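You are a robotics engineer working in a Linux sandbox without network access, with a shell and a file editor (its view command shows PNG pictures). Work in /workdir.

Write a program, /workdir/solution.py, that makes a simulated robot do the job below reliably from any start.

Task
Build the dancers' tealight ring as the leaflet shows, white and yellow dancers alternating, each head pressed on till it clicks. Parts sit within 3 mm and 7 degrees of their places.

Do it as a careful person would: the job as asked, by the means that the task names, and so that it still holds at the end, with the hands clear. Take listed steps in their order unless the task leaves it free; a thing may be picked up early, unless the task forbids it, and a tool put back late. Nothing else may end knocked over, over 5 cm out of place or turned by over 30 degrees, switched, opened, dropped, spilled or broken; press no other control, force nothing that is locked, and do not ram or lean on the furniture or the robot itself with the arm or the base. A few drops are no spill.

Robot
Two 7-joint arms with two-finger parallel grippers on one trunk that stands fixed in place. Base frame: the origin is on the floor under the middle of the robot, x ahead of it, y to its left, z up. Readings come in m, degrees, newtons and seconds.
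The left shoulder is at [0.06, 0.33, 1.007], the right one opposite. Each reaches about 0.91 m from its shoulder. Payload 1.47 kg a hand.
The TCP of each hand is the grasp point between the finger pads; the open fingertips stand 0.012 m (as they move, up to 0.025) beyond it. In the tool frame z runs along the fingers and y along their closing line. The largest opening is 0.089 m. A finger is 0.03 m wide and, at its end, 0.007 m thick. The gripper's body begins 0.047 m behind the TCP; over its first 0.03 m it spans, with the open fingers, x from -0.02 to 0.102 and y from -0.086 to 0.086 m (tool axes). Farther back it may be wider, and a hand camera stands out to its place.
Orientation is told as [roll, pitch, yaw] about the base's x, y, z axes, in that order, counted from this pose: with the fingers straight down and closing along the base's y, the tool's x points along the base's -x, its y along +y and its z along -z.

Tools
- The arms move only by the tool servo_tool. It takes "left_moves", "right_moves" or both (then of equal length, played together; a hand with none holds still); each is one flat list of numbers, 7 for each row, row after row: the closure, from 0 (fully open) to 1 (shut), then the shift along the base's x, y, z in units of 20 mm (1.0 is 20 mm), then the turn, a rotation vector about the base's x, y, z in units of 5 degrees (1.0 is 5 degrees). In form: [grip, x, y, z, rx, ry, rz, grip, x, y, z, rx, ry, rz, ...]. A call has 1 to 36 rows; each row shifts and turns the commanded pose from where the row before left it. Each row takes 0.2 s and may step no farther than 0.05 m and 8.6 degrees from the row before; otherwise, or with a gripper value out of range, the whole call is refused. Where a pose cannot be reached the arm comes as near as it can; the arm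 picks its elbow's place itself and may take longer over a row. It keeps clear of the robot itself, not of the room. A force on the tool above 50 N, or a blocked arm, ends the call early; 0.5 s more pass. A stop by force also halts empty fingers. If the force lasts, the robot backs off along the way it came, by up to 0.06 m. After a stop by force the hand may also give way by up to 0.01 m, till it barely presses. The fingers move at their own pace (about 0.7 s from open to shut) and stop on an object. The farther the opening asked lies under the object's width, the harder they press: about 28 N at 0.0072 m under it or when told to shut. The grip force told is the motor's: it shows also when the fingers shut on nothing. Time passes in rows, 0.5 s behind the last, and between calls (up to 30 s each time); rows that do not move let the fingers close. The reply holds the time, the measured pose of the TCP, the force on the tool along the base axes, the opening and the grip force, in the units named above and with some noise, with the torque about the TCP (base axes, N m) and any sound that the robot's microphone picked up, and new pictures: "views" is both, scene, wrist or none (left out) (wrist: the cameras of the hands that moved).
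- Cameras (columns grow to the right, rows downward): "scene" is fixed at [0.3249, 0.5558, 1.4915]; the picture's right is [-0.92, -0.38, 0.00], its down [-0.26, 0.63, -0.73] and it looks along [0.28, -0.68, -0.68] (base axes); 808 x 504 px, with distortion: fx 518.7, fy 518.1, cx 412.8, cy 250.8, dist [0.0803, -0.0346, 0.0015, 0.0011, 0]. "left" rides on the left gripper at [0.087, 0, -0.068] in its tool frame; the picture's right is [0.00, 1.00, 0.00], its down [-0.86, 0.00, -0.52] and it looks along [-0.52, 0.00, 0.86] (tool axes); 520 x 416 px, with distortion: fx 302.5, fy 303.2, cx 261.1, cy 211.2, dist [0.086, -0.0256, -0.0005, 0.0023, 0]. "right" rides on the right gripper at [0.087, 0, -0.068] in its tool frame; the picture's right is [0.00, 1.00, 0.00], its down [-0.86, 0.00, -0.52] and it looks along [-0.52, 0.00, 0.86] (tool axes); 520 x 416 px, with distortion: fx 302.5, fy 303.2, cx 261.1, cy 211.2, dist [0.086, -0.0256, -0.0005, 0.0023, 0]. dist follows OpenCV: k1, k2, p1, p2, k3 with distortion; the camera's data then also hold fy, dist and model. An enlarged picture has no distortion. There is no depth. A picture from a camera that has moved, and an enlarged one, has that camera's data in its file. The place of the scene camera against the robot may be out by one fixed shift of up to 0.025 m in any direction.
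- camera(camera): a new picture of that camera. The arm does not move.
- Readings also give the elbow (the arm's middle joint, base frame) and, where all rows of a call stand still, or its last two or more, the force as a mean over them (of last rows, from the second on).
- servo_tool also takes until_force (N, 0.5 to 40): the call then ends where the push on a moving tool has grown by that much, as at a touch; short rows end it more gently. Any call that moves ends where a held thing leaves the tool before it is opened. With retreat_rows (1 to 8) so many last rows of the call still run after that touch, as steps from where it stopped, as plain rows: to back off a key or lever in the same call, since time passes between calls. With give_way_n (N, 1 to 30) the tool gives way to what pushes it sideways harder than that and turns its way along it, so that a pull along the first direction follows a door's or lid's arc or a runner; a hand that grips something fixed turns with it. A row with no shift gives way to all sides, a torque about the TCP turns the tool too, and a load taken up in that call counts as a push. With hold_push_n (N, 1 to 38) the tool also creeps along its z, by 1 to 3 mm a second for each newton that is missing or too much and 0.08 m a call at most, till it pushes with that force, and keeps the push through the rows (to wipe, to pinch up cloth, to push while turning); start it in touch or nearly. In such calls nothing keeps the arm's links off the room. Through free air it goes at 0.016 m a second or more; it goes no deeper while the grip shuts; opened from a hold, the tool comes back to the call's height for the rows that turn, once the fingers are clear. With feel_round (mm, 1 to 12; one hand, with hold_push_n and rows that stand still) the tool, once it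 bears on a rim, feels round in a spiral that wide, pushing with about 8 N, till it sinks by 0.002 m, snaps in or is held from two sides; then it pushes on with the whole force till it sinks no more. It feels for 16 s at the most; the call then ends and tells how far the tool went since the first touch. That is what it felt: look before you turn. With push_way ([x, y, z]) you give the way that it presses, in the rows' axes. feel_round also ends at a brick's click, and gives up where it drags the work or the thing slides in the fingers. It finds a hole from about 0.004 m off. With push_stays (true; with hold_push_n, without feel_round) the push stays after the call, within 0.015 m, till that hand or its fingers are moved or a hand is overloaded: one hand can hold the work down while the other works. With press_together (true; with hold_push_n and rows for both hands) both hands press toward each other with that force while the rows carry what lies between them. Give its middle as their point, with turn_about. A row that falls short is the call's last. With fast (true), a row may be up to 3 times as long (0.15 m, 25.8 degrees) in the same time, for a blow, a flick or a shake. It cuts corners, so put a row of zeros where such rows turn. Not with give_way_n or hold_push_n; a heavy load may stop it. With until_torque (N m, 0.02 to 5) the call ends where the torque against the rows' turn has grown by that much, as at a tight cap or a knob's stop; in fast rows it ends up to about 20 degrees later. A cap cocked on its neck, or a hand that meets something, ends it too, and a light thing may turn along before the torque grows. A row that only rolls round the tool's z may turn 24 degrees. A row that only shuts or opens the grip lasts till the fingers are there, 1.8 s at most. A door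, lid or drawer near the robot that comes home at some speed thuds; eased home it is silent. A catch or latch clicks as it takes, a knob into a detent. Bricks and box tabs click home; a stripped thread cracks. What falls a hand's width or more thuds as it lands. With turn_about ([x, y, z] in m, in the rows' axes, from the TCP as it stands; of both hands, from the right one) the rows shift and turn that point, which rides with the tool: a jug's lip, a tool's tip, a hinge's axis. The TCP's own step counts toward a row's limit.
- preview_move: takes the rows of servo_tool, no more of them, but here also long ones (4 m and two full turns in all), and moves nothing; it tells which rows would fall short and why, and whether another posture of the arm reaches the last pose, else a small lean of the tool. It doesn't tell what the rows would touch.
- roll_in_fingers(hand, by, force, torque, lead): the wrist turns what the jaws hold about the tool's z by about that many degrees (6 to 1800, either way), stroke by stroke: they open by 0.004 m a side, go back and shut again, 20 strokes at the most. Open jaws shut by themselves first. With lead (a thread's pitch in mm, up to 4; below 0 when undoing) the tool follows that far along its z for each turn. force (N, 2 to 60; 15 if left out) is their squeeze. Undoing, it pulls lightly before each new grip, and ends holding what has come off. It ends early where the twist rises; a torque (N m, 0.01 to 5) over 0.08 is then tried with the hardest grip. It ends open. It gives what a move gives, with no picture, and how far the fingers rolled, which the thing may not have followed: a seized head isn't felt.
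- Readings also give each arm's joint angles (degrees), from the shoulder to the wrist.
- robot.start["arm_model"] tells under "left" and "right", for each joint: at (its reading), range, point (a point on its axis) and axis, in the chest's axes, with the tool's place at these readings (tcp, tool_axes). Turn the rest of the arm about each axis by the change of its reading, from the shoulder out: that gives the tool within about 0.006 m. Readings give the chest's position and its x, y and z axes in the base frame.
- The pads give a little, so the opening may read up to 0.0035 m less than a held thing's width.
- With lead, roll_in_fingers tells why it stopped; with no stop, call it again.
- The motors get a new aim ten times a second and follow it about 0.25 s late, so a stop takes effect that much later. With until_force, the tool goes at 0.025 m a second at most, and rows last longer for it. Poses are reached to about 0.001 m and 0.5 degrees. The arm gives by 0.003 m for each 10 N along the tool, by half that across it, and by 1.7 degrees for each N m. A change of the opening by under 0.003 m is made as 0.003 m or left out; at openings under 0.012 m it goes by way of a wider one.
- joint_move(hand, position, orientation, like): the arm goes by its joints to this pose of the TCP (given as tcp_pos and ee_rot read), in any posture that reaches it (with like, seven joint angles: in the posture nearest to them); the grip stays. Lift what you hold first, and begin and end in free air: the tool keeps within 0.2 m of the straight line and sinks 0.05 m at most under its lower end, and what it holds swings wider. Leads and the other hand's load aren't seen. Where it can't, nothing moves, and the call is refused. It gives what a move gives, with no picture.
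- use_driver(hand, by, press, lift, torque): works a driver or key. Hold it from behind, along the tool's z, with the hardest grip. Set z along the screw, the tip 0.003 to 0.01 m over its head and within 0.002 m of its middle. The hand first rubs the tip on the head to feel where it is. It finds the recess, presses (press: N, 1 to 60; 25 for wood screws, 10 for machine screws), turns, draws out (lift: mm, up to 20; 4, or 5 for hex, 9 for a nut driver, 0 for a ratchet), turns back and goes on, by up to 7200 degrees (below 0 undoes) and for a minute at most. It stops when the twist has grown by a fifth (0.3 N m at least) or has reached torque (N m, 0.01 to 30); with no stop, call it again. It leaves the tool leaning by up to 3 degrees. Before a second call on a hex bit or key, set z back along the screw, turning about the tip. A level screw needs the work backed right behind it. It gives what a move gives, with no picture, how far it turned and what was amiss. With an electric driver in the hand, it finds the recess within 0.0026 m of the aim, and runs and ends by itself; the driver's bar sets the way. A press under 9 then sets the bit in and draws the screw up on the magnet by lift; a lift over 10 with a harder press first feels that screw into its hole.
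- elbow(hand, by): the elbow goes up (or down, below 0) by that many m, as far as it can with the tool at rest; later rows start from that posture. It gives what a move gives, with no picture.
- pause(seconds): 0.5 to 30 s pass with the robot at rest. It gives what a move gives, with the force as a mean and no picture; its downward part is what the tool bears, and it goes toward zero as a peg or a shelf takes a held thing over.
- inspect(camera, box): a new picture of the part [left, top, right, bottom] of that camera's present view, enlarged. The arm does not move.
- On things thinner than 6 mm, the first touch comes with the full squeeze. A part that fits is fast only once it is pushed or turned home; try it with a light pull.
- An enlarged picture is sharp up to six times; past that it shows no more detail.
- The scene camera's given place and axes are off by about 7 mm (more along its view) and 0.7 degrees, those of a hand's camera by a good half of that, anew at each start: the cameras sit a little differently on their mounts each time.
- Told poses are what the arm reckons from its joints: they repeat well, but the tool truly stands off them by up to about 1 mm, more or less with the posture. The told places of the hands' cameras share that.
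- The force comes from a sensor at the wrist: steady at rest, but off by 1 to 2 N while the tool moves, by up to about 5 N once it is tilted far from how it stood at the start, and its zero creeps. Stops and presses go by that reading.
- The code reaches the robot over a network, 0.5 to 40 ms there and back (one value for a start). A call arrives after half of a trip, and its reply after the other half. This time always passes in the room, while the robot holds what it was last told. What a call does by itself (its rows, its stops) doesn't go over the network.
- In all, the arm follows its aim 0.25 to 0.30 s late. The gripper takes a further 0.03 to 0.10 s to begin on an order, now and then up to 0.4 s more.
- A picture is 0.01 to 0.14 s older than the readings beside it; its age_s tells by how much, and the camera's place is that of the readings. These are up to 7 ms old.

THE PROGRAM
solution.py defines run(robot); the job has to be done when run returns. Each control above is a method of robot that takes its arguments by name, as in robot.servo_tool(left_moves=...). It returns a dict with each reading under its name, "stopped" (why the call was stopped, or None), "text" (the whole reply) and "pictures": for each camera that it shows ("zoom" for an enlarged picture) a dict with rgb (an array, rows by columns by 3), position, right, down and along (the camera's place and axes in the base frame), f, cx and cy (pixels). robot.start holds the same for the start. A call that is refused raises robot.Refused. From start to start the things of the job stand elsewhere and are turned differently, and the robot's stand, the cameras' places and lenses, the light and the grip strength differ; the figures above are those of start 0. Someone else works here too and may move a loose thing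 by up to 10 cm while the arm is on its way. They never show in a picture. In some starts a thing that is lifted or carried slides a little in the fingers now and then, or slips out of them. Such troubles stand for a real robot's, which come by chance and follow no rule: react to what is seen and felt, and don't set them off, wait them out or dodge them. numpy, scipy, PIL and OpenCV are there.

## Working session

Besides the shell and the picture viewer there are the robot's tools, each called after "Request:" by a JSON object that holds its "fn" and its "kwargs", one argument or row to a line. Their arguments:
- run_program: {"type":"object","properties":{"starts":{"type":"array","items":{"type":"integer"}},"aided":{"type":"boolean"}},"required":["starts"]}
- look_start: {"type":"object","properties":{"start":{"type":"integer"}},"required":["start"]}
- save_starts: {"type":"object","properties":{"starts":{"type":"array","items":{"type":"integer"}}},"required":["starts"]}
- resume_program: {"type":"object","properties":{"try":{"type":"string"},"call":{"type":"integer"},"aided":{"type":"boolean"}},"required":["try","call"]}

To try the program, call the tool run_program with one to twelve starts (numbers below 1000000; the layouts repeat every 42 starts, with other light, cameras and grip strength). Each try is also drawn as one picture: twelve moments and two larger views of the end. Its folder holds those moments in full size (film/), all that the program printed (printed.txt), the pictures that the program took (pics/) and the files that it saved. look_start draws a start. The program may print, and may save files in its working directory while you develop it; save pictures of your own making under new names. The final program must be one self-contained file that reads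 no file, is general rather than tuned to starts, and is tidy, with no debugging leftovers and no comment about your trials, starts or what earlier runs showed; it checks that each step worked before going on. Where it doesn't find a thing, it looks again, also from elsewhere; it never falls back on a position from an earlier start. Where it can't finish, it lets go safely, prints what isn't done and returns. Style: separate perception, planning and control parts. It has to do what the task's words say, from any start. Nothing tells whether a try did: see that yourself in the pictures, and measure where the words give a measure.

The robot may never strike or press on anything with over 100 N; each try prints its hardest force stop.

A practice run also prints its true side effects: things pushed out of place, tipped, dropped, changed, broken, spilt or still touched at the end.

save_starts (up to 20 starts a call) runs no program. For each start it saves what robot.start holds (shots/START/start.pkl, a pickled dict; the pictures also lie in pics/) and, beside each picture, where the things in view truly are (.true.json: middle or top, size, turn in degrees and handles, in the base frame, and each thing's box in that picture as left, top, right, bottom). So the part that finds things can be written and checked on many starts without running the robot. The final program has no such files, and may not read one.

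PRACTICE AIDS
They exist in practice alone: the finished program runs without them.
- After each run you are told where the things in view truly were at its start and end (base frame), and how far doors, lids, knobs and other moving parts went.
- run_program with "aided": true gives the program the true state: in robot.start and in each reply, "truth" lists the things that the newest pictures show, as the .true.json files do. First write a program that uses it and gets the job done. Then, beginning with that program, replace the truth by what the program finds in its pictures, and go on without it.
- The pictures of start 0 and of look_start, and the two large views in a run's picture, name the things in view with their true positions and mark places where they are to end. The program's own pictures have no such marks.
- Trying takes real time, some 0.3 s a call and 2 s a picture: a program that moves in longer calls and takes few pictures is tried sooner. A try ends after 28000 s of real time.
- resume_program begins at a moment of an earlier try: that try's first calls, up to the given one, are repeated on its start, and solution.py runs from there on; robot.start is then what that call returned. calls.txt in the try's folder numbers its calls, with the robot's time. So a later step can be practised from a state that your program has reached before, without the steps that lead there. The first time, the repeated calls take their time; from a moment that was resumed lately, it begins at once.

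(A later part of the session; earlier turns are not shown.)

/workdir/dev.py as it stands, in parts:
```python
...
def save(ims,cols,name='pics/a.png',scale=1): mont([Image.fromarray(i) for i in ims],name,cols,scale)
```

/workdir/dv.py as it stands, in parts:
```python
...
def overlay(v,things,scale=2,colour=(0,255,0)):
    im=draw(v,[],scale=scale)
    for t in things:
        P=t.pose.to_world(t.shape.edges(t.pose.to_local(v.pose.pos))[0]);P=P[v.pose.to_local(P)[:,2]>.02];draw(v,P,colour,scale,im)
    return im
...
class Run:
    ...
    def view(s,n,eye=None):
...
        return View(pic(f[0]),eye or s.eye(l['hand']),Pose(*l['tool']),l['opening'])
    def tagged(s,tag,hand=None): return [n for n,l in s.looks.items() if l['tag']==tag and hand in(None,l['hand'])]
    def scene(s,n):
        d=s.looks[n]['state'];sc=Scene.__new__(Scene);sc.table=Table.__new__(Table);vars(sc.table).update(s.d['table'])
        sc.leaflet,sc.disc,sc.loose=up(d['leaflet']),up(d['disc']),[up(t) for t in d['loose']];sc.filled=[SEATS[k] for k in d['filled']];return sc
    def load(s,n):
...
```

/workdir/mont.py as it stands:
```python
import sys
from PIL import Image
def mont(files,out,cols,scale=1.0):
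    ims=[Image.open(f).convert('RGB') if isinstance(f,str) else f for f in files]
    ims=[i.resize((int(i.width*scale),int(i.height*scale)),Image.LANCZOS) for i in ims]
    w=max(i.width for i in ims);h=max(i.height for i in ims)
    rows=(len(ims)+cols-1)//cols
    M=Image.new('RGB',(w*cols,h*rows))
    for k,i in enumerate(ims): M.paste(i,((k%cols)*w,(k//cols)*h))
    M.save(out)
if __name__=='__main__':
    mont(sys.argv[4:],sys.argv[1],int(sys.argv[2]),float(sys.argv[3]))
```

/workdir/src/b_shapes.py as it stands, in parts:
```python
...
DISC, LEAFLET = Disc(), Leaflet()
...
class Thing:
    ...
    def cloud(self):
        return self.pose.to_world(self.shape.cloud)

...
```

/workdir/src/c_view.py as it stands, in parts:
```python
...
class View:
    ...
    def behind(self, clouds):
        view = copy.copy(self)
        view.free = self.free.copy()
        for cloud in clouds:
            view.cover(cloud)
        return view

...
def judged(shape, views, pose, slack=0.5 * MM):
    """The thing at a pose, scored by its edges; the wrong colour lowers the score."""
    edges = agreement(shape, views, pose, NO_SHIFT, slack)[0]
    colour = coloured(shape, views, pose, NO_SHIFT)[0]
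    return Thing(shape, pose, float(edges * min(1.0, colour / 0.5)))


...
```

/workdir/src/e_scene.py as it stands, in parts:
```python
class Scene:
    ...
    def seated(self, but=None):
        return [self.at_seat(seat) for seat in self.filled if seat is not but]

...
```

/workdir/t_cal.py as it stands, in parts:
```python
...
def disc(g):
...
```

```bash
cd /workdir && cat src/g_control.py src/h_job.py
```

```text
# ======================================================================================
# Control: one arm's moves, its grip and its camera.
# ======================================================================================

class Arm:
    ROW_SHIFT, ROW_TURN = 0.02, 5.0
    HOMES = {"left": (0.27, 0.50, 1.13), "right": (0.30, -0.33, 1.13)}

    def __init__(self, robot, hand):
        self.robot, self.hand = robot, hand
        self.kinematics = Kinematics(robot.start, hand)
        home = Pose(self.HOMES[hand], level_tool(0, 0))
        self.home = Stand(home, self.kinematics.solve(home))
        self.eye = Eye()
        self.closure = 0.0
        self.held = None
        self.note(robot.start)
        self.lens = self.view(robot.start["pictures"][hand])

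    def note(self, reply):
        rot = Rotation.from_euler("xyz", reply[f"{self.hand}_ee_rot"], degrees=True).as_matrix()
        self.told = Pose(reply[f"{self.hand}_tcp_pos"], rot @ FINGERS_DOWN)
        self.angles = np.array(reply[f"{self.hand}_joint angles"], float)
        self.opening = float(np.clip(reply[f"{self.hand}_gripper_width"], 0, WIDEST))
        self.force = np.array(reply[f"{self.hand}_wrist_force"], float)
        self.heard = str(reply.get("heard") or "")
        self.stop = reply.get("stopped") or ""

    @property
    def pose(self):
        return self.told.shifted(self.eye.bias)

    def call(self, control, **arguments):
        try:
            reply = getattr(self.robot, control)(**arguments)
        except self.robot.Refused as refusal:
            raise Trouble(f"the robot refused a move: {refusal}") from refusal
        self.note(reply)
        if self.held and ("left the tool" in self.stop or self.opening < self.held.width - 5 * MM):
            shape, self.held = self.held.part.shape, None
            raise Trouble(f"the {shape.name} slipped out of the fingers", shape)
        if "its limit" in self.stop or "blocked" in self.stop:
            raise Trouble(f"the {self.hand} hand met something")
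        return reply

    def rows(self, count, shift=np.zeros(3), twist=np.zeros(3), rest=0, **options):
        row = [self.closure, *(shift / count / self.ROW_SHIFT), *(twist / count / self.ROW_TURN)]
        moves = [float(number) for number in row] * count + [self.closure, 0, 0, 0, 0, 0, 0] * rest
        self.call("servo_tool", views="none", **{f"{self.hand}_moves": moves}, **options)

    def line(self, goal, touch=None, pace=0.025):
        """Moves straight to a pose; tells whether a touch of that many newtons came first."""
        shift, twist = goal.pos - self.pose.pos, turn_between(self.pose.rot, goal.rot)
        count = int(min(35, max(np.linalg.norm(shift) / pace, np.linalg.norm(twist) / 6) + 1))
        self.rows(count, shift, twist, rest=1, **({"until_force": touch} if touch else {}))
        return bool(self.stop)

    def misses(self, goal):
        return (float(np.linalg.norm(goal.pos - self.pose.pos)),
                float(np.linalg.norm(turn_between(self.pose.rot, goal.rot))))

    def move(self, goal, guarded=False, within=2.5 * MM):
        """Moves straight to a pose through what should be free air."""
        for _ in range(3):
            if self.line(goal, touch=8 if guarded else None):
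                raise Trouble(f"the {self.hand} hand met something")
            shift, twist = self.misses(goal)
            if shift < within and twist < 1:
                return
        if shift > 4 * MM or twist > 2:
            raise Trouble(f"the {self.hand} arm fell short")

    def swing(self, stand):
        """Goes to a stand by the joints."""
        angles = Rotation.from_matrix(stand.pose.rot @ FINGERS_DOWN).as_euler("xyz", degrees=True)
        self.call("joint_move", hand=self.hand, position=(stand.pose.pos - self.eye.bias).tolist(),
                  orientation=angles.tolist(), like=stand.angles.tolist())
        if self.misses(stand.pose)[0] > 0.01:
            raise Trouble(f"the {self.hand} arm fell short")

    def press(self, force, seconds, **options):
        """Bears down with a force, following whatever gives way."""
        self.rows(int(round(seconds / 0.2)), hold_push_n=force, push_way=[0, 0, -1], **options)

    def open_to(self, opening):
        self.held = None
        closure = float(np.clip(1 - opening / WIDEST, 0, 1))
        if abs(closure - self.closure) > 0.01:
            self.closure = closure
            self.rows(2)

    def shut(self):
        self.closure = 1.0
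        self.rows(2)

    def view(self, picture):
        return View(picture, self.eye, self.told, self.opening)

    def look(self, point=None, size=None):
        """A picture; given a point and a size, one enlarged to show about that much round it."""
        if point is not None:
            lens = self.lens.from_hand(self.told)
            whole = np.array(lens.free.shape[::-1])
            half = whole / 2 * max(size * lens.scale(point) / whole[1], 1 / 5)
            if half[0] < 0.4 * whole[0]:
                centre = np.clip(lens.project(point), half, whole - half)
                box = np.rint([centre - half, centre + half]).astype(int).ravel().tolist()
                return self.view(self.robot.inspect(camera=self.hand, box=box)["pictures"]["zoom"])
        return self.view(self.robot.camera(camera=self.hand)["pictures"][self.hand])

    def load(self):
        """The held part in the base frame."""
        return Thing(self.held.part.shape, self.pose @ self.held.part.pose)


Held = collections.namedtuple("Held", "part width")


# ======================================================================================
# The job: the leaflet's steps, each checked before the next.
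# ======================================================================================

class Job:
    SETBACKS = 14
    SHOTS = {"left": [(0.44, 0.33), (0.70, 0.33)],
             "right": [(0.44, -0.30), (0.70, -0.30), (0.70, 0.0), (0.44, 0.0)]}

    def __init__(self, robot):
        self.arms = [Arm(robot, hand) for hand in ("left", "right")]
        self.scene = self.planner = None
        self.surveys = self.setbacks = 0
        self.acquainted = self.unsure = self.has_room = False
        self.lost = None
        self.unpressed = []

    # Getting about

    def rise(self, arm):
        """Draws a hand straight up out of the things on the table."""
        airway = self.planner.present_airway(arm)
        lift = airway.lift(arm.pose)
        if lift > 15 * MM:
            hover = airway.hover(arm.pose)
            arm.move(hover.pose if hover else arm.pose.shifted(UP * lift), within=6 * MM)

    def fly(self, arm, stand):
        self.rise(arm)
        if np.abs(stand.angles - arm.angles).max() > 0.7:
            for stop in self.planner.present_airway(arm).route(stand):
                arm.swing(stop)

    def travel(self, arm, stand):
        """Takes one arm to a stand, with the other out of its way."""
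        for other in self.arms:
            if other is not arm:
                self.fly(other, other.home)
        self.fly(arm, stand)

    # Looking

    def survey(self):
        """Pictures of the whole table from high above; each time from slightly elsewhere."""
        offset = heading(137.5 * self.surveys) * 0.04 * min(self.surveys, 1) + UP * 1.2
        self.surveys += 1
        rot, views = level_tool(0, 31), []
        for arm in self.arms:
            for x, y in self.SHOTS[arm.hand]:
                tool = Pose(offset + (x, y, 0) - rot @ CAMERA.pos, rot)
                angles = arm.kinematics.solve(tool)
                if angles is not None:
                    arm.swing(Stand(tool, angles))
                    views.append(arm.look())
            arm.swing(arm.home)
        return views

    def get_to_know(self):
        """Maps the table, finds the disc, sets both cameras right on it and lists the parts."""
        for arm in self.arms:
            if self.planner:
                self.fly(arm, arm.home)
            else:
                arm.swing(arm.home)
        views = self.survey()
        for arm in self.arms:
            learn_table_tint([view for view in views if view.eye is arm.eye])
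        self.scene = Scene(views)
        self.scene.find_disc(views)
        self.planner = Planner(self.scene, self.arms)
        for arm in reversed(self.arms):
            stands = self.planner.all_round(arm, self.scene.disc.middle)
            self.scene.disc = calibrate(self.looks(arm, stands), self.scene.disc)
        self.scene.table = Table(views)
        self.take_stock(views)

    def looks(self, arm, stands, *enlarged):
        views = []
        for stand in stands:
            self.travel(arm, stand)
            views.append(arm.look(*enlarged))
        if not views:
            raise Trouble(f"the {arm.hand} camera has nowhere to look from")
        return views

    def take_stock(self, views):
        """Lists the loose parts; what is not found standing is sought toppled as well."""
        scene, table = self.scene, self.scene.table
        scene.loose, parts, aslant = [], [], []
        if scene.needed(WHITE) + scene.needed(YELLOW):
            arm, sides = self.planner.arms_for(table.rack)[0], (140, 220, 180, 100, 260)
            stands = self.planner.lookouts(arm, Thing(WHITE, Pose(table.rack)), sides, 0.32, 35)
            aslant = self.looks(arm, list(stands.values())[:2])
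        for shape in (HOLDER, TEALIGHT, TUBE, WHITE, YELLOW, HEAD):
            where = (views, table.low, table.high)
            racked = (aslant, table.rack - 0.15, table.rack + 0.15)
            found = scene.sought(shape, *(racked if isinstance(shape, Dancer) else where), False)
            if shape is self.lost or len(found) < scene.needed(shape):
                found += scene.sought(shape, *where, True)
                found += scene.sought(shape, *racked, True) if isinstance(shape, Dancer) else []
            parts += found
        scene.list_loose(parts)

    def check_ring(self):
        """Looks the ring over from two sides; tells whether all that was fitted still sits."""
        scene = self.scene
        top = Thing(TUBE, scene.disc.pose.shifted(UP * 0.05))
        arm, stands = self.planner.two_lookouts(top, distances=(0.28, 0.34))
        views = self.looks(arm, stands)
        scene.follow_disc(views)
        shown = [seat for seat in scene.filled if seat.shape in (TUBE, WHITE, YELLOW, HEAD)]
        gone = [seat for seat in shown if not scene.holds(seat, views)]
        scene.filled = [seat for seat in scene.filled if seat not in gone]
        return not gone

    def examine(self, part):
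        """Looks at a loose part from two sides; gives it as it really lies, or None."""
        arm, stands = self.planner.two_lookouts(part)
        views = self.looks(arm, stands, part.middle, part.shape.height + 0.045)
        seen = self.scene.studied(part, views)
        if seen.score < SURE:
            seen = None
        elif seen.shape is HEAD:
            seen = with_hole_known(seen, views)
        self.scene.replace(part, seen)
        return seen

    def choose(self, shape):
        """The likeliest loose part of a kind, examined."""
        while True:
            parts = [part for part in self.scene.loose if part.shape is shape]
            if not parts:
                raise Trouble(f"no loose {shape.name} is in sight", shape)
            part = self.examine(max(parts, key=lambda part: part.score))
            if part:
                return part

    def check_grip(self, arm, view):
        """Finds how the held part lies in the fingers."""
        part = in_hand(arm.load(), view)
        arm.held = arm.held._replace(part=Thing(part.shape, arm.pose.inverse() @ part.pose, part.score))

    # Handling

    def pick(self, part, transfer):
        arm, grip, approach = transfer.arm, transfer.grip, transfer.pick
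        shape, pose = part.shape, part.pose
        turned = pose.inverse() @ approach.part
        back = pose.axis if part.lean < 25 else UP
        back = back * depth_in_hand(shape, grip, back @ approach.part.rot)
        self.rise(arm)
        arm.open_to(transfer.opening)
        self.travel(arm, approach.hover)
        for near in (False, True):
            if near:
                arm.move((pose @ turned @ grip.tool).shifted(back + UP * 8 * MM))
            view = arm.look(pose.to_world(shape.middle), shape.height + shape.width + 0.02)
            pose = self.scene.confirmed(part, pose, view)
        pose = pose @ turned
        arm.move((pose @ grip.tool).shifted(back), within=1.5 * MM)
        arm.move(pose @ grip.tool, guarded=True, within=1.5 * MM)
        arm.shut()
        if abs(arm.opening + MM - grip.width) > 3 * MM:
            arm.open_to(transfer.opening)
            raise Trouble(f"the fingers did not close on the {shape.name}")
        arm.held = Held(Thing(shape, squared(arm.pose.inverse() @ pose, shape)), arm.opening)
        self.scene.replace(part)
        if shape is not DISC:
            arm.line(arm.pose.shifted(UP * 0.015), pace=4 * MM)
            self.rise(arm)
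            self.check_grip(arm, arm.look(arm.load().middle, shape.height + shape.width))

    def let_go(self, arm):
        arm.open_to(arm.opening + 2 * Planner.RELEASE + MM)
        arm.move(arm.pose.shifted(UP * 0.02), within=6 * MM)

    def set_down(self, arm, approach):
        """Stands the held part on the table."""
        self.travel(arm, approach.hover)
        shape = arm.held.part.shape
        self.check_grip(arm, arm.look(arm.load().middle, shape.height + shape.width))
        tool = approach.part @ arm.held.part.pose.inverse()
        arm.move(tool.shifted(UP * 6 * MM))
        arm.line(tool, touch=3)
        part = Thing(shape, approach.part, 1.0)
        self.let_go(arm)
        self.scene.loose.append(part)
        return part

    def put_aside(self, part, kept_clear):
        """Moves a part to a free spot within easy reach, upright or at least on its side."""
        for targets in self.planner.onto_free_spots(part, kept_clear):
            transfer = self.planner.transfer(part, targets)
            if transfer:
                self.pick(part, transfer)
                return self.set_down(transfer.arm, transfer.put)
        raise Trouble(f"no hand can take the {part.shape.name}")

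    def make_room(self):
        """Clears the space round the disc and brings the disc within reach of the hands."""
        scene = self.scene
        start, place = scene.disc.pose.pos, self.planner.disc_place()
        way = np.linspace(start, place, 5)
        for part in list(scene.loose):
            if part.shape not in (WHITE, YELLOW) and \
                    min(apart(part.middle, point) for point in way) < elbow_room(part.shape):
                part = self.examine(part)
                if part:
                    self.put_aside(part, way)
        if apart(start, place) > MM and not scene.filled:
            self.move_disc(place)

    def move_disc(self, place):
        disc = self.scene.disc
        transfer = self.planner.shifting(place)
        arm = transfer.arm
        self.pick(disc, transfer)
        lift = UP * 12 * MM
        shift = at_height(place - disc.pose.pos, 0)
        arm.line(arm.pose.shifted(lift), pace=4 * MM)
        arm.move(arm.pose.shifted(shift))
        arm.press(3, 1.6)
        self.scene.disc = Thing(DISC, disc.pose.shifted(shift))
        arm.open_to(transfer.opening)
        self.rise(arm)
        self.scene.follow_disc([arm.look()])

    def insert(self, arm, seat, approach):
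        """Takes the held part to its seat, looking at both on the way down, and lets it in."""
        scene, shape = self.scene, seat.shape
        self.travel(arm, approach.hover)
        turned = Pose(rot=scene.at_seat(seat).pose.rot.T @ approach.part.rot)
        for height in (0.016, 2.5 * MM):
            view = arm.look()
            self.check_grip(arm, view)
            goal = scene.aim(seat, view, arm.load()) @ turned
            arm.move(goal.shifted(UP * (seat.depth + height)) @ arm.held.part.pose.inverse(),
                     within=MM if height < 0.01 else 2.5 * MM)

        def missing():
            return arm.load().pose.pos[2] - goal.pos[2]

        arm.press(3 if shape is HEAD else 5, 1.2 + 50 * seat.depth)
        if missing() > seat.depth - 3 * MM:
            arm.press(6, 0.4, feel_round=4)
        if missing() > seat.depth - 3 * MM:
            raise Trouble(f"the {shape.name} does not go in")
        if shape is not TEALIGHT and missing() > 2.5 * MM:
            arm.press(10, 1.0)
        self.let_go(arm)
        scene.filled.append(seat)
        self.rise(arm)
        self.check_seat(seat, [arm.look(scene.at_seat(seat).middle, shape.height + shape.width + 0.02)])

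    def check_seat(self, seat, views):
        if not self.scene.holds(seat, views):
            self.scene.filled.remove(seat)
            raise Trouble(f"the {seat.shape.name} does not sit in its place", seat.shape)
        if seat in PEGS:
            self.unpressed.append(seat)

    def click(self, seat):
        """Presses a head on with the shut fingertips, ever harder till it clicks."""
        arm, approach = self.planner.pressing(seat)
        self.travel(arm, approach.hover)
        arm.shut()
        arm.move(approach.tool.shifted(UP * 2 * MM), within=MM)
        spot = arm.pose.pos
        for force in (4, 11, 17, 23, 29, 35):
            drift = at_height(spot - arm.pose.pos, 0)
            arm.press(force, 1.0, shift=drift * (np.linalg.norm(drift) > 0.7 * MM))
            if "snap" in arm.heard:
                break
        self.rise(arm)
        self.unpressed.remove(seat)

    def fill(self, seat):
        """One of the leaflet's steps; a part that cannot go straight to its seat is set right first."""
        part = self.choose(seat.shape)
        transfer = self.planner.transfer(part, self.planner.onto_seat(seat))
        if transfer is None:
            self.put_aside(part, [self.scene.disc.middle])
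        else:
            self.pick(part, transfer)
            self.insert(transfer.arm, seat, transfer.put)

    def carry_on(self, arm):
        """Goes on with a part that is still in the hand after a setback."""
        part, planner, seat = arm.load(), self.planner, self.scene.empty_seats()[0]
        grip, space = Grip(arm.held.part.pose.inverse(), arm.held.width, 0), planner.space()
        put = seat.shape is part.shape and self.setbacks % 3 and self.has_room \
            and planner.placing(arm, part.shape, grip, planner.onto_seat(seat), space)
        if put:
            return self.insert(arm, seat, put)
        for targets in planner.onto_free_spots(part, [self.scene.disc.middle]):
            put = planner.placing(arm, part.shape, grip, targets, space)
            if put:
                return self.set_down(arm, put)
        raise Trouble(f"there is no place to put the {part.shape.name}")

    def look_again(self):
        """After a setback: hands out of the way, then a new look at whatever may have changed."""
        scene, before = self.scene, self.scene.disc
        for arm in self.arms:
            self.rise(arm)
        arm = next((arm for arm in self.arms if arm.held), None)
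        if arm:
            stands = self.planner.all_round(arm, before.middle, distances=(0.38, 0.34))
            scene.find_disc(self.looks(arm, stands[2:3] or stands[:1]))
        else:
            for arm in self.arms:
                self.fly(arm, arm.home)
            views = self.survey()
            scene.find_disc(views)
            if scene.filled:
                self.check_ring()
            self.take_stock(views)
        self.has_room = self.has_room and apart(before.middle, scene.disc.middle) < 0.02

    def step(self):
        """Does the next thing that is needed; tells whether there was any."""
        holding = next((arm for arm in self.arms if arm.held), None)
        if not self.acquainted:
            self.get_to_know()
            self.acquainted, self.unsure = True, False
        elif self.unsure:
            self.look_again()
            self.unsure = False
        elif holding:
            self.carry_on(holding)
        elif not self.has_room:
            self.make_room()
            self.has_room = True
        elif self.unpressed:
            self.click(self.unpressed[0])
        elif self.scene.empty_seats():
            self.fill(self.scene.empty_seats()[0])
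        elif self.check_ring():
            return False
        else:
            raise Trouble("a part has left its place")
        return True

    def work(self):
        while self.setbacks < self.SETBACKS:
            try:
                if not self.step():
                    break
            except Trouble as trouble:
                print(f"Setback: {trouble}.")
                self.setbacks += 1
                self.unsure = True
                self.lost = trouble.shape or self.lost
        for arm in self.arms:
            self.fly(arm, arm.home)


def run(robot):
    Job(robot).work()
```

```bash
cd /workdir && cat tail.py dv.py dbuild.sh build.sh ed.py; ls runs; ls shots
```

```text
# ---------------------------------------------------------------- development only
import pickle, time, sys, traceback, os
_LOG = open("log.txt", "w")
_REC = []
_ST = {"n": 0, "truth": {}, "job": None, "clock": 0, "t0": time.time()}
_NAMES = {'slotted disc': [DISC], 'dancer': [WHITE, YELLOW], 'brass holder': [HOLDER], 'battery tealight': [TEALIGHT], 'clear tube shade': [TUBE], 'bead head': [HEAD]}
_SHAPES = {s.name: s for s in (DISC, LEAFLET, HOLDER, TEALIGHT, TUBE, HEAD, WHITE, YELLOW)}
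np.set_printoptions(precision=4, suppress=True, linewidth=200)


def LOG(*a):
    print(f"[{_ST['n']:3d} {_ST['clock']:6.1f}]", *a, file=_LOG, flush=True)


def _pk(t):
    return None if t is None else (t.shape.name, t.pose.pos, t.pose.rot, t.score)


def _up(t):
    return None if t is None else Thing(_SHAPES[t[0]], Pose(t[1], t[2]), t[3])


def _err(t):
    if t is None:
        return "None"
    c = t.pose.to_world(UP * (0.0225 if t.shape is TEALIGHT else t.shape.height / 2))
    tr = [q for q in _ST["truth"].values() if t.shape in _NAMES.get(q["name"], [])] if _ST["truth"] else []
    s = f"{t.shape.name} {np.round(c, 4)} lean {t.lean:.1f} yaw {bearing(t.pose.rot[:, 0]):.1f} sc {t.score:.2f}"
    if tr:
        q = min(tr, key=lambda q: np.linalg.norm(c - q["centre"]))
        s += f" | err {np.round((c - q['centre']) * 1e3, 1)} tilt {q['tilt']} yaw {q['yaw']}"
    return s


def _state(job):
    sc = job.scene
    d = {"eyes": [(a.eye.mount.pos, a.eye.mount.rot, a.eye.table_tint, a.eye.bias) for a in job.arms],
         "closure": [a.closure for a in job.arms],
         "held": [a.held and (_pk(a.held.part), a.held.width) for a in job.arms],
         "job": {k: v for k, v in vars(job).items() if isinstance(v, (int, bool, float, str))},
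         "lost": job.lost and job.lost.name,
         "unpressed": [SEATS.index(s) for s in job.unpressed]}
    if sc is not None:
        d.update(leaflet=_pk(sc.leaflet), disc=_pk(sc.disc), loose=[_pk(t) for t in sc.loose],
                 filled=[SEATS.index(s) for s in sc.filled])
    return d


def _restore(job, d, table):
    for a, (p, r, t, a.eye.bias), c, h in zip(job.arms, d["eyes"], d["closure"], d["held"]):
        a.eye.mount, a.eye.table_tint, a.closure = Pose(p, r), t, c
        a.held = h and Held(_up(h[0]), h[1])
    vars(job).update(d["job"])
    job.lost = d["lost"] and _SHAPES[d["lost"]]
    job.unpressed = [SEATS[k] for k in d["unpressed"]]
    sc = job.scene = Scene.__new__(Scene)
    sc.table = Table.__new__(Table)
    vars(sc.table).update(table)
    sc.leaflet, sc.disc, sc.loose = _up(d["leaflet"]), _up(d["disc"]), [_up(t) for t in d["loose"]]
    sc.filled = [SEATS[k] for k in d["filled"]]
    job.planner = Planner(sc, job.arms)


class _Robot:
    def __init__(self, robot):
        self._r, self.start, self.Refused = robot, dict(robot.start), robot.Refused

    def __getattr__(self, name):
        def call(**kw):
            _ST["n"] += 1
            try:
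                r = getattr(self._r, name)(**kw)
            except self.Refused as e:
                LOG("REFUSED", name, e)
                raise
            _ST["clock"] = r.get("clock", _ST["clock"])
            if r.get("pictures") and r.get("truth"):
                tr = r["truth"]["things"] if isinstance(r["truth"], dict) else r["truth"]
                _ST["truth"] = dict(enumerate(tr))
            h = kw.get("hand") or kw.get("camera") or ("left" if "left_moves" in kw else "right")
            if name not in ("camera", "inspect"):
                mv = kw.get(h + "_moves")
                what = f"{len(mv)//7}r g{mv[0]:.2f} d{np.round(np.array(mv[1:4])*len(mv)/7*20,1)}" if mv else ""
                opt = {k: v for k, v in kw.items() if k in ("until_force", "hold_push_n", "feel_round", "give_way_n")}
                LOG("    .", name[:5], h[0], what, opt or "", "->", np.array(r[h + "_tcp_pos"]), "F", np.array(r[h + "_wrist_force"]),
                    "w", r[h + "_gripper_width"], (r.get("stopped") or "")[:70], r.get("heard") or "")
            return r
        return call


def _wrap(owner, name, show):
    f = getattr(owner, name) if not isinstance(owner, dict) else owner[name]

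    def g(*a, **k):
        t = time.process_time()
        try:
            r = f(*a, **k)
        except Trouble as e:
            LOG(name, "TROUBLE", e)
            raise
        LOG(name, show(r, *a), f"({time.process_time() - t:.1f}s)")
        return r
    if isinstance(owner, dict):
        owner[name] = g
    else:
        setattr(owner, name, g)


def _ap(a):
    return f"[{np.round(a.tool.pos, 3)} tilt {angle_between(a.tool.axis, -UP):.0f} cam {bearing(a.tool.rot[:, 0]):.0f} c{a.cost:.0f}]"


def _tr(r, *a):
    return r and f"{r.arm.hand} grip {np.round(r.grip.tool.pos * 1e3)} pitch {np.degrees(np.arcsin(r.grip.tool.rot[2, 0])):.0f} open {r.opening:.3f} {_ap(r.pick)} {_ap(r.put)}"


_wrap(Scene, "find_disc", lambda r, s, *a: _err(s.disc) + " ; " + _err(s.leaflet))
_wrap(Scene, "follow_disc", lambda r, s, *a: _err(s.disc))
_wrap(Scene, "list_loose", lambda r, s, *a: "".join("\n        " + _err(t).split(" |")[0] for t in s.loose))
_wrap(Scene, "studied", lambda r, *a: _err(r))
_wrap(Scene, "seen_at_seat", lambda r, *a: _err(r))
_wrap(Scene, "confirmed", lambda r, s, p, *a: _err(Thing(p.shape, r)))
_wrap(Scene, "holds", lambda r, *a: r)
_wrap(globals(), "in_hand", lambda r, p, v, *a: _err(r) + f" change {np.round((r.pose.pos - p.pose.pos) @ v.tool.rot * 1e3, 1)}")
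_wrap(globals(), "calibrate", lambda r, v, *a: f"{len(v)} views {_err(r)} mount {v[0].eye.mount.pos * 1e3} {turn_between(np.eye(3), v[0].eye.mount.rot)} bias {v[0].eye.bias[2]*1e3:.1f}")
_wrap(globals(), "with_hole_known", lambda r, h, v: f"{r and round(r.lean)} " + str([[None if d is None else round(float(d), 2) for d in (hole_darkness(w, h, e) for w in v)] for e in (0, 1)]))
_wrap(Planner, "transfer", _tr)
_wrap(Planner, "shifting", _tr)
_wrap(Planner, "disc_place", lambda r, *a: r)
_wrap(Planner, "two_lookouts", lambda r, *a: r[0].hand)
_wrap(Planner, "pressing", lambda r, *a: r[0].hand + _ap(r[1]))
_look = Arm.look


def _look2(self, *a, **k):
    v = _look(self, *a, **k)
    job = _ST["job"]
    _REC.append(dict(n=_ST["n"], hand=self.hand, tool=(v.told_tool.pos, v.tool.rot), opening=self.opening, tag=(lambda f: f.f_back.f_code.co_name if f.f_code.co_name == "looks" else f.f_code.co_name)(sys._getframe(1)),
                     state=_state(job), truth=list(_ST["truth"].values())))
    LOG("    look", _REC[-1]["tag"])
    return v


Arm.look = _look2
_step = Job.step
_STATES = {}


def _step2(self):
    if self.acquainted:
        _STATES[_ST["n"]] = _state(self)
        LOG("==== STEP filled", len(self.scene.filled), "real", round(time.time() - _ST["t0"]))
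        if STOP_AT is not None and len(self.scene.filled) >= STOP_AT and not self.unpressed:
            return False
    try:
        return _step(self)
    except Trouble as e:
        LOG("!!!! TROUBLE", e, "@", "/".join(f.name for f in traceback.extract_tb(e.__traceback__)[2:] if f.name != "g"))
        if self.setbacks >= MAX_SETBACKS:
            raise SystemExit
        raise


Job.step = _step2


def run(robot):
    rb = _Robot(robot)
    old = None
    if RESUME:
        old = pickle.load(open(f"/workdir/runs/{RESUME[0]}/rec.pkl", "rb"))
        for k in ("arm_model", "pictures"):
            rb.start[k] = old["start"][k]
        _ST["n"] = RESUME[1]
    job = _ST["job"] = Job(rb)
    if old:
        _restore(job, old["states"][RESUME[1]], old["table"])
    try:
        job.work()
    except SystemExit:
        pass
    except BaseException:
        LOG(traceback.format_exc())
        print(traceback.format_exc()[-200:])
    finally:
        LOG("END real", round(time.time() - _ST["t0"]))
        print("filled", job.scene and len(job.scene.filled), "calls", _ST["n"], "clock", _ST["clock"], "real", round(time.time() - _ST["t0"]))
        pickle.dump(dict(looks=_REC, states=_STATES, table=job.scene and vars(job.scene.table),
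                         start={k: v for k, v in rb.start.items() if k != "pictures"} | {"pictures": {h: rb.start["pictures"][h] for h in ("left", "right")}}), open("rec.pkl", "wb"))
from dev import *
import time
exec(''.join(open(f).read() for f in sorted(glob.glob('/workdir/src/[a-z]_*.py'))))
def view_of(f,eye,opening=WIDEST):
    p=pic(f);told=Pose(p['position'],Rotation.from_matrix(np.array([p['right'],p['down'],p['along']]).T).as_matrix())
    return View(p,eye,told@CAMERA.inverse(),opening)
def overlay(v,things,scale=2,colour=(0,255,0)):
    im=draw(v,[],scale=scale)
    for t in things:
        P=t.pose.to_world(t.shape.edges(t.pose.to_local(v.pose.pos))[0]);P=P[v.pose.to_local(P)[:,2]>.02];draw(v,P,colour,scale,im)
    return im
SH={'slotted disc':DISC,'dancer':WHITE,'brass holder':HOLDER,'battery tealight':TEALIGHT,'clear tube shade':TUBE,'bead head':HEAD}
def true_thing(t):
    s=SH[t['name']];R=turn(UP,t['yaw']+(30 if s is DISC else 0));c=np.array(t['centre'])
    return Thing(s,Pose(at_height(c,t['foot_top_z'][0] if t['tilt']<45 else c[2]-.0095),R))
_SHAPES = {s.name: s for s in (DISC, LEAFLET, HOLDER, TEALIGHT, TUBE, HEAD, WHITE, YELLOW)}
def up(t): return None if t is None else Thing(_SHAPES[t[0]], Pose(t[1], t[2]), t[3])
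class Run:
    def __init__(s,name):
        s.dir='/workdir/runs/'+name;s.d=pickle.load(open(s.dir+'/rec.pkl','rb'));s.looks={l['n']:l for l in s.d['looks']}
        s.files=sorted((f for f in glob.glob(s.dir+'/pics/*.png') if not os.path.basename(f).startswith('000_')),key=lambda f:int(os.path.basename(f).split('_')[0]));s.files=s.files[len(s.files)-len(s.looks):]
    def eye(s,hand,n=None):
        st=s.looks[n or max(s.looks)]['state'];p,r,t,b=st['eyes'][hand=='right'];e=Eye();e.bias=b;e.mount=Pose(p,r);e.table_tint=t;return e
    def view(s,n,eye=None):
        l=s.looks[n];f=[s.files[sorted(s.looks).index(n)]]
        return View(pic(f[0]),eye or s.eye(l['hand']),Pose(*l['tool']),l['opening'])
    def tagged(s,tag,hand=None): return [n for n,l in s.looks.items() if l['tag']==tag and hand in(None,l['hand'])]
    def scene(s,n):
        d=s.looks[n]['state'];sc=Scene.__new__(Scene);sc.table=Table.__new__(Table);vars(sc.table).update(s.d['table'])
        sc.leaflet,sc.disc,sc.loose=up(d['leaflet']),up(d['disc']),[up(t) for t in d['loose']];sc.filled=[SEATS[k] for k in d['filled']];return sc
    def load(s,n):
        l=s.looks[n];h=l['state']['held'][l['hand']=='right'];t=up(h[0]);return Thing(t.shape,Pose(*l['tool']).shifted(s.eye(l['hand']).bias)@t.pose)
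    def truth(s,n,name=None): return [t for t in s.looks[n]['truth'] if name in(None,t['name'])]
# dbuild.sh [stop_at] [try call]
cd /workdir; cat src/[a-z]_*.py tail.py > solution.py
echo "MAX_SETBACKS = ${MS:-4}" >> solution.py; echo "STOP_AT = ${1:-None}" >> solution.py
if [ -n "$2" ]; then echo "RESUME = ('$2', $3)" >> solution.py; else echo "RESUME = None" >> solution.py; fi
python lint.py solution.py
cd /workdir; cat src/[a-z]_*.py > ${1:-solution.py}
def sub(f,a,b):
    f=f if '/' in f or f=='tail.py' else __import__('glob').glob(f'/workdir/src/{f}_*.py')[0]
    s=open(f).read();assert s.count(a)==1,(f,a[:80],s.count(a));open(f,'w').write(s.replace(a,b))
001_start0
003_start1
004_start1
005_start1
006_start0
007_start1
008_start12
008_start14
008_start16
008_start17
008_start18
008_start2
008_start6
008_start8
009_start1
010_start1
011_start3
012_start3
013_start3
014_start0
014_start1
014_start3
014_start8
0
1
10
11
12
13
14
15
16
17
18
19
2
3
4
5
6
7
8
9
```

```bash
cd /workdir && grep -n "TROUBLE\|STEP" runs/014_start1/log.txt; grep -n "TROUBLE\|STEP" runs/014_start3/log.txt; ls runs/014_start1 | head; cat dev.py | head -60
```

```text
69:[ 45   68.3] ==== STEP filled 0 real 73
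71:[ 45   68.3] ==== STEP filled 0 real 73
110:[ 71  105.0] ==== STEP filled 1 real 112
154:[100  139.9] ==== STEP filled 2 real 142
199:[130  171.5] ==== STEP filled 3 real 168
241:[159  207.6] ==== STEP filled 4 real 202
280:[185  238.4] ==== STEP filled 5 real 233
313:[207  264.9] !!!! TROUBLE the left arm fell short @ fill/insert/move
314:[207  264.9] ==== STEP filled 5 real 258
320:[211  269.2] ==== STEP filled 5 real 264
338:[222  281.9] ==== STEP filled 6 real 279
376:[247  311.8] ==== STEP filled 7 real 304
414:[272  341.1] ==== STEP filled 8 real 330
443:[291  363.4] follow_disc TROUBLE the disc is not where it was
444:[291  363.4] !!!! TROUBLE the disc is not where it was @ fill/insert/aim/follow_disc
445:[291  363.4] ==== STEP filled 8 real 350
450:[294  367.9] ==== STEP filled 8 real 356
458:[298  373.4] follow_disc TROUBLE the disc is not where it was
459:[298  373.4] !!!! TROUBLE the disc is not where it was @ carry_on/insert/aim/follow_disc
460:[298  373.4] ==== STEP filled 8 real 363
465:[301  378.0] ==== STEP filled 8 real 371
473:[307  385.3] ==== STEP filled 8 real 378
503:[327  406.8] follow_disc TROUBLE the disc is not where it was
504:[327  406.8] !!!! TROUBLE the disc is not where it was @ fill/insert/aim/follow_disc
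505:[327  406.8] ==== STEP filled 8 real 402
510:[330  411.4] ==== STEP filled 8 real 409
518:[334  416.9] follow_disc TROUBLE the disc is not where it was
519:[334  416.9] !!!! TROUBLE the disc is not where it was @ carry_on/insert/aim/follow_disc
72:[ 51   76.3] ==== STEP filled 0 real 76
74:[ 51   76.3] ==== STEP filled 0 real 76
113:[ 77  112.6] ==== STEP filled 1 real 111
153:[102  139.1] ==== STEP filled 2 real 136
193:[127  164.9] ==== STEP filled 3 real 160
234:[155  196.1] ==== STEP filled 4 real 188
272:[180  221.6] ==== STEP filled 5 real 212
279:[184  226.6] !!!! TROUBLE no loose white dancer is in sight @ fill/choose
280:[184  226.6] ==== STEP filled 5 real 218
327:[207  268.8] ==== STEP filled 5 real 415
341:[216  310.8] !!!! TROUBLE no loose white dancer is in sight @ fill/choose
342:[216  310.8] ==== STEP filled 5 real 442
393:[239  350.2] ==== STEP filled 5 real 646
428:[263  414.2] !!!! TROUBLE no loose white dancer is in sight @ fill/choose
429:[263  414.2] ==== STEP filled 5 real 684
479:[286  453.9] ==== STEP filled 5 real 869
510:[308  519.3] !!!! TROUBLE no loose white dancer is in sight @ fill/choose
511:[308  519.3] ==== STEP filled 5 real 907
559:[331  559.8] ==== STEP filled 5 real 1088
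597:[356  617.4] ==== STEP filled 6 real 1125
635:[381  644.9] ==== STEP filled 7 real 1149
673:[406  671.9] ==== STEP filled 8 real 1174
702:[425  693.8] follow_disc TROUBLE the disc is not where it was
703:[425  693.8] !!!! TROUBLE the disc is not where it was @ fill/insert/aim/follow_disc
calls.txt
film
film.png
log.txt
pics
printed.txt
rec.pkl
solution.py
import glob,json,sys,os,pickle
import numpy as np, cv2
from PIL import Image
from mont import mont
np.set_printoptions(precision=4,suppress=True,linewidth=170)
def pic(f):
    d=json.load(open(f.replace('.png','.json')));d['rgb']=np.array(Image.open(f).convert('RGB'));return d
def truth(n):
    T={}
    for c in('scene','left','right'):
        for t in json.load(open(f'shots/{n}/pics/000_{c}.true.json'))['things']: T[(t['name'],tuple(t['centre']))]=t
    return list(T.values())
def draw(view,pts,colour=(0,255,0),scale=2,im=None):
    if im is None: im=cv2.resize(np.clip(view.rgb,0,255).astype('u1'),None,fx=scale,fy=scale,interpolation=cv2.INTER_CUBIC)
    if len(pts):
        for u,v in view.project(pts):
            if abs(u)<5000 and abs(v)<5000: cv2.circle(im,(int(round((u+.5)*scale-.5)),int(round((v+.5)*scale-.5))),1,colour,-1)
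    return im
def save(ims,cols,name='pics/a.png',scale=1): mont([Image.fromarray(i) for i in ims],name,cols,scale)
```

```bash
cd /workdir && sed -n 376,450p runs/014_start1/log.txt | cut -c1-210; cat > t1.py <<'E'
from dv import *
R=Run('014_start1')
ims=[]
for n in R.tagged('insert')[-8:-2]:
    v=R.view(n);sc=R.scene(n)
    try: held=[R.load(n)]
    except: held=[]
    vb=v.behind(t.cloud[::5] for t in (*sc.seated(),*held))
    im=overlay(v,[sc.disc]+held,1.5) if v.rgb.shape[0]>0 else None
    m=cv2.resize(vb.free,im.shape[1::-1],interpolation=cv2.INTER_NEAREST)
    im[m==0]=im[m==0]//2+np.array([0,0,80],'u1')
    ims.append(im);print(n,judged(DISC,[vb],sc.disc.pose).score,judged(DISC,[v],sc.disc.pose).score)
save(ims,3,scale=.8)
E
python t1.py
```

```text
[247  311.8] ==== STEP filled 7 real 304
[247  311.8] two_lookouts left (0.0s)
[248  313.5]     . joint l   -> [0.5071 0.3034 0.9313] F [-0.4  0.2 -0.4] w 0.0192  
[249  313.5]     look examine
[250  315.6]     . joint l   -> [0.4971 0.359  0.9312] F [-0.3 -0.4 -0.1] w 0.0192  
[251  315.6]     look examine
[251  315.6] studied yellow dancer [0.4749 0.3262 0.7919] lean 0.1 yaw 99.0 sc 0.72 | err [ 0.9 -0.8  0.9] tilt 0 yaw -81.0 (0.4s)
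[251  315.6] transfer left grip [ 0.  0. 82.] pitch 0 open 0.028 [[0.475 0.326 0.83 ] tilt 0 cam -81 c2] [[ 0.434 -0.     0.83 ] tilt 0 cam -73 c1] (0.0s)
[252  317.2]     . servo l 2r g0.68 d[0. 0. 0.]  -> [0.4971 0.3586 0.9311] F [-0.3 -0.1 -0.1] w 0.0279  
[253  320.3]     . joint l   -> [0.4751 0.3265 0.9399] F [-0.8  0.4  0.1] w 0.0279  
[254  320.3]     look pick
[254  320.3] confirmed yellow dancer [0.4749 0.3266 0.7919] lean 0.1 yaw 99.2 sc 0.00 | err [ 0.9 -0.4  0.9] tilt 0 yaw -81.0 (0.0s)
[255  321.7]     . servo l 4r g0.68 d[ -0.4  -0.  -94. ]  -> [0.4744 0.3264 0.8699] F [-0.5  0.   0. ] w 0.0279  
[256  321.7]     look pick
[256  321.7] confirmed yellow dancer [0.4745 0.3263 0.7919] lean 0.1 yaw 99.1 sc 0.00 | err [ 0.5 -0.7  0.9] tilt 0 yaw -81.0 (0.0s)
[257  322.7]     . servo l 2r g0.68 d[  0.1  -0.4 -17.1]  -> [0.474  0.3256 0.8607] F [-0.6 -0.1  0.1] w 0.0279  
[258  324.8]     . servo l 3r g0.68 d[  0.7   1.  -47. ] {'until_force': 8} -> [0.4749 0.3265 0.8292] F [-0.5 -0.1  0.2] w 0.0279  
[259  326.1]     . servo l 2r g1.00 d[0. 0. 0.]  -> [0.4749 0.3266 0.8292] F [-0.3 -0.2  0.1] w 0.008  
[260  327.7]     . servo l 5r g1.00 d[ 0.   0.  18.8]  -> [0.4745 0.3268 0.845 ] F [-0.3  0.  -0.1] w 0.008  
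[261  329.2]     . servo l 5r g1.00 d[  0.    0.  118.6]  -> [0.4748 0.3266 0.9399] F [-0.4 -0.2 -0.2] w 0.008  
[262  329.2]     look pick
[262  329.2] in_hand yellow dancer [0.4749 0.3265 0.9026] lean 0.3 yaw 99.5 sc 0.68 | err [-0.1 -0.5  0.6] tilt 0 yaw -81.0 change [-0.3  0.1 -0.1] (0.0s)
[263  331.8]     . joint l   -> [0.4341 0.0008 0.9398] F [-0.6 -0.1 -0.1] w 0.008  
[264  331.8]     look insert
[264  331.8] in_hand yellow dancer [0.4344 0.0005 0.9025] lean 0.1 yaw 106.8 sc 0.62 | err [ 0.4 -0.5  0.5] tilt 0 yaw -73.0 change [ 0.2 -0.4  0. ] (0.0s)
[264  331.8] follow_disc disc [0.493  0.0177 0.749 ] lean 0.0 yaw 16.9 sc 0.71 | err [ 1.  -0.3  0. ] tilt 0 yaw -73.0 (0.0s)
[265  334.2]     . servo l 5r g1.00 d[   0.2   -0.8 -106.3]  -> [ 0.4341 -0.0014  0.8547] F [-0.4 -0.1 -0.1] w 0.008  
[266  334.2]     look insert
[266  334.2] in_hand yellow dancer [ 0.4344 -0.0019  0.8174] lean 0.1 yaw 106.8 sc 0.69 | err [ 0.4 -0.9  0.4] tilt 0 yaw -73.0 change [0.1 0.1 0.1] (0.0s)
[266  334.2] follow_disc disc [0.4927 0.0173 0.749 ] lean 0.0 yaw 17.0 sc 0.53 | err [ 0.7 -0.7  0. ] tilt 0 yaw -73.0 (0.0s)
[267  335.3]     . servo l 2r g1.00 d[ -0.4   2.8 -26.7]  -> [0.4335 0.0003 0.8416] F [-0.3  0.1 -0.2] w 0.008  
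[268  337.4]     . servo l 8r g1.00 d[0. 0. 0.] {'hold_push_n': 5} -> [ 0.434  -0.0003  0.8294] F [-1.8  1.5  6.3] w 0.008  
[269  339.0]     . servo l 2r g0.79 d[0. 0. 0.]  -> [ 0.4339 -0.0002  0.8295] F [-0.4  0.   0.1] w 0.0192  
[270  340.0]     . servo l 2r g0.79 d[ 0.  0. 40.]  -> [0.4337 0.0004 0.8459] F [-0.4 -0.1  0.1] w 0.0192  
[271  341.1]     . servo l 3r g0.79 d[ 0.  0. 56.]  -> [0.4331 0.0001 0.8836] F [-0.2  0.  -0.1] w 0.0192  
[272  341.1]     look insert
[272  341.1] seen_at_seat yellow dancer [ 0.434  -0.0006  0.7915] lean 0.2 yaw -72.8 sc 0.69 | err [ 0.  -0.6  0.5] tilt 0 yaw -73.0 (0.0s)
[272  341.1] holds True (0.0s)
[272  341.1] ==== STEP filled 8 real 330
[272  341.1] two_lookouts left (0.0s)
[273  343.4]     . joint l   -> [0.5415 0.2121 0.9308] F [-0.3  0.3  0.2] w 0.0192  
[274  343.4]     look examine
[275  345.8]     . joint l   -> [0.5902 0.2248 0.9316] F [-0.5 -0.2 -0.2] w 0.0192  
[276  345.8]     look examine
[276  345.8] studied yellow dancer [0.5584 0.2488 0.792 ] lean 0.1 yaw 98.9 sc 0.70 | err [ 0.4 -0.2  1. ] tilt 0 yaw -81.0 (0.3s)
[276  345.8] transfer left grip [ 0.  0. 82.] pitch 0 open 0.028 [[0.558 0.249 0.83 ] tilt 0 cam -81 c2] [[ 0.537 -0.024  0.83 ] tilt 0 cam 47 c18] (0.0s)
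[277  347.3]     . servo l 2r g0.68 d[0. 0. 0.]  -> [0.5899 0.2251 0.9313] F [-0.4 -0.3 -0.2] w 0.0279  
[278  349.1]     . joint l   -> [0.558  0.2487 0.9396] F [-0.3  0.  -0.3] w 0.0279  
[279  349.1]     look pick
[279  349.1] confirmed yellow dancer [0.5584 0.2487 0.792 ] lean 0.2 yaw 99.2 sc 0.00 | err [ 0.4 -0.3  1. ] tilt 0 yaw -81.0 (0.0s)
[280  350.5]     . servo l 4r g0.68 d[  0.3  -0.2 -93.4]  -> [0.5585 0.2486 0.8696] F [-0.7  0.   0. ] w 0.0279  
[281  350.5]     look pick
[281  350.5] confirmed yellow dancer [0.5582 0.2486 0.792 ] lean 0.2 yaw 99.1 sc 0.00 | err [ 0.2 -0.4  1. ] tilt 0 yaw -81.0 (0.0s)
[282  351.5]     . servo l 2r g0.68 d[ -1.   -0.1 -16.1]  -> [0.5578 0.2486 0.8614] F [-0.4 -0.2  0.1] w 0.0279  
[283  353.6]     . servo l 3r g0.68 d[  0.4  -0.1 -47.8] {'until_force': 8} -> [0.5581 0.2484 0.8303] F [-0.5  0.   0.2] w 0.0279  
[284  354.7]     . servo l 2r g1.00 d[0. 0. 0.]  -> [0.5581 0.2484 0.8304] F [-0.5 -0.1  0.3] w 0.008  
[285  356.3]     . servo l 5r g1.00 d[ 0.   0.  18.8]  -> [0.5585 0.2485 0.8451] F [-0.3  0.  -0.1] w 0.008  
[286  357.9]     . servo l 5r g1.00 d[  0.    0.  119.7]  -> [0.5581 0.2488 0.941 ] F [-0.3  0.1 -0.2] w 0.008  
[287  357.9]     look pick
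[287  357.9] in_hand yellow dancer [0.5583 0.2489 0.9026] lean 0.5 yaw 99.0 sc 0.66 | err [ 0.3 -1.1  0.6] tilt 0 yaw -81.0 change [-0.2 -0.1  0. ] (0.0s)
[288  361.7]     . joint l   -> [ 0.5373 -0.025   0.9403] F [-0.2  0.3  0. ] w 0.008  
[289  361.7]     look insert
[289  361.7] in_hand yellow dancer [ 0.5373 -0.0254  0.9019] lean 0.0 yaw -133.0 sc 0.64 | err [ 0.3 -0.4  0.9] tilt 0 yaw 47.0 change [0.  0.3 0. ] (0.0s)
[289  361.7] follow_disc disc [0.4926 0.0176 0.749 ] lean 0.0 yaw 16.8 sc 0.50 | err [ 0.6 -0.4  0. ] tilt 0 yaw -73.0 (0.0s)
[290  363.4]     . servo l 5r g1.00 d[  -0.1    1.4 -105.5]  -> [ 0.5367 -0.0232  0.8556] F [-0.2  0.  -0.1] w 0.008  
[291  363.4]     look insert
[291  363.4] in_hand yellow dancer [ 0.537  -0.0239  0.8171] lean 0.1 yaw -133.1 sc 0.73 | err [1.  0.1 0.1] tilt 0 yaw 47.0 change [0.2 0.5 0.1] (0.0s)
[291  363.4] follow_disc TROUBLE the disc is not where it was
[291  363.4] !!!! TROUBLE the disc is not where it was @ fill/insert/aim/follow_disc
[291  363.4] ==== STEP filled 8 real 350
[292  365.0]     . servo l 5r g1.00 d[  0.    0.  106.7]  -> [ 0.5375 -0.0229  0.9407] F [-0.5  0.1  0. ] w 0.008  
[293  367.9]     . joint l   -> [ 0.5151 -0.0328  1.0328] F [-0.2  0.2 -0.4] w 0.008  
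[294  367.9]     look look_again
[294  367.9] find_disc disc [0.4931 0.0182 0.749 ] lean 0.0 yaw 17.5 sc 0.41 | err [1.1 0.2 0. ] tilt 0 yaw -73.0 ; leaflet [0.6776 0.0396 0.8699] lean 0.0 yaw -9.2 sc 0.84 (0.9s)
[294  367.9] ==== STEP filled 8 real 356
289 0.4843292037760571 0.44889423551401175
291 0.3260552338351769 0.4020943459347039
296 0.45641768552698186 0.44688761203163896
298 0.31263946603172454 0.3632849833669591
325 0.4757524692835274 0.44728151647696623
327 0.33082232298777436 0.4159194008124921
```

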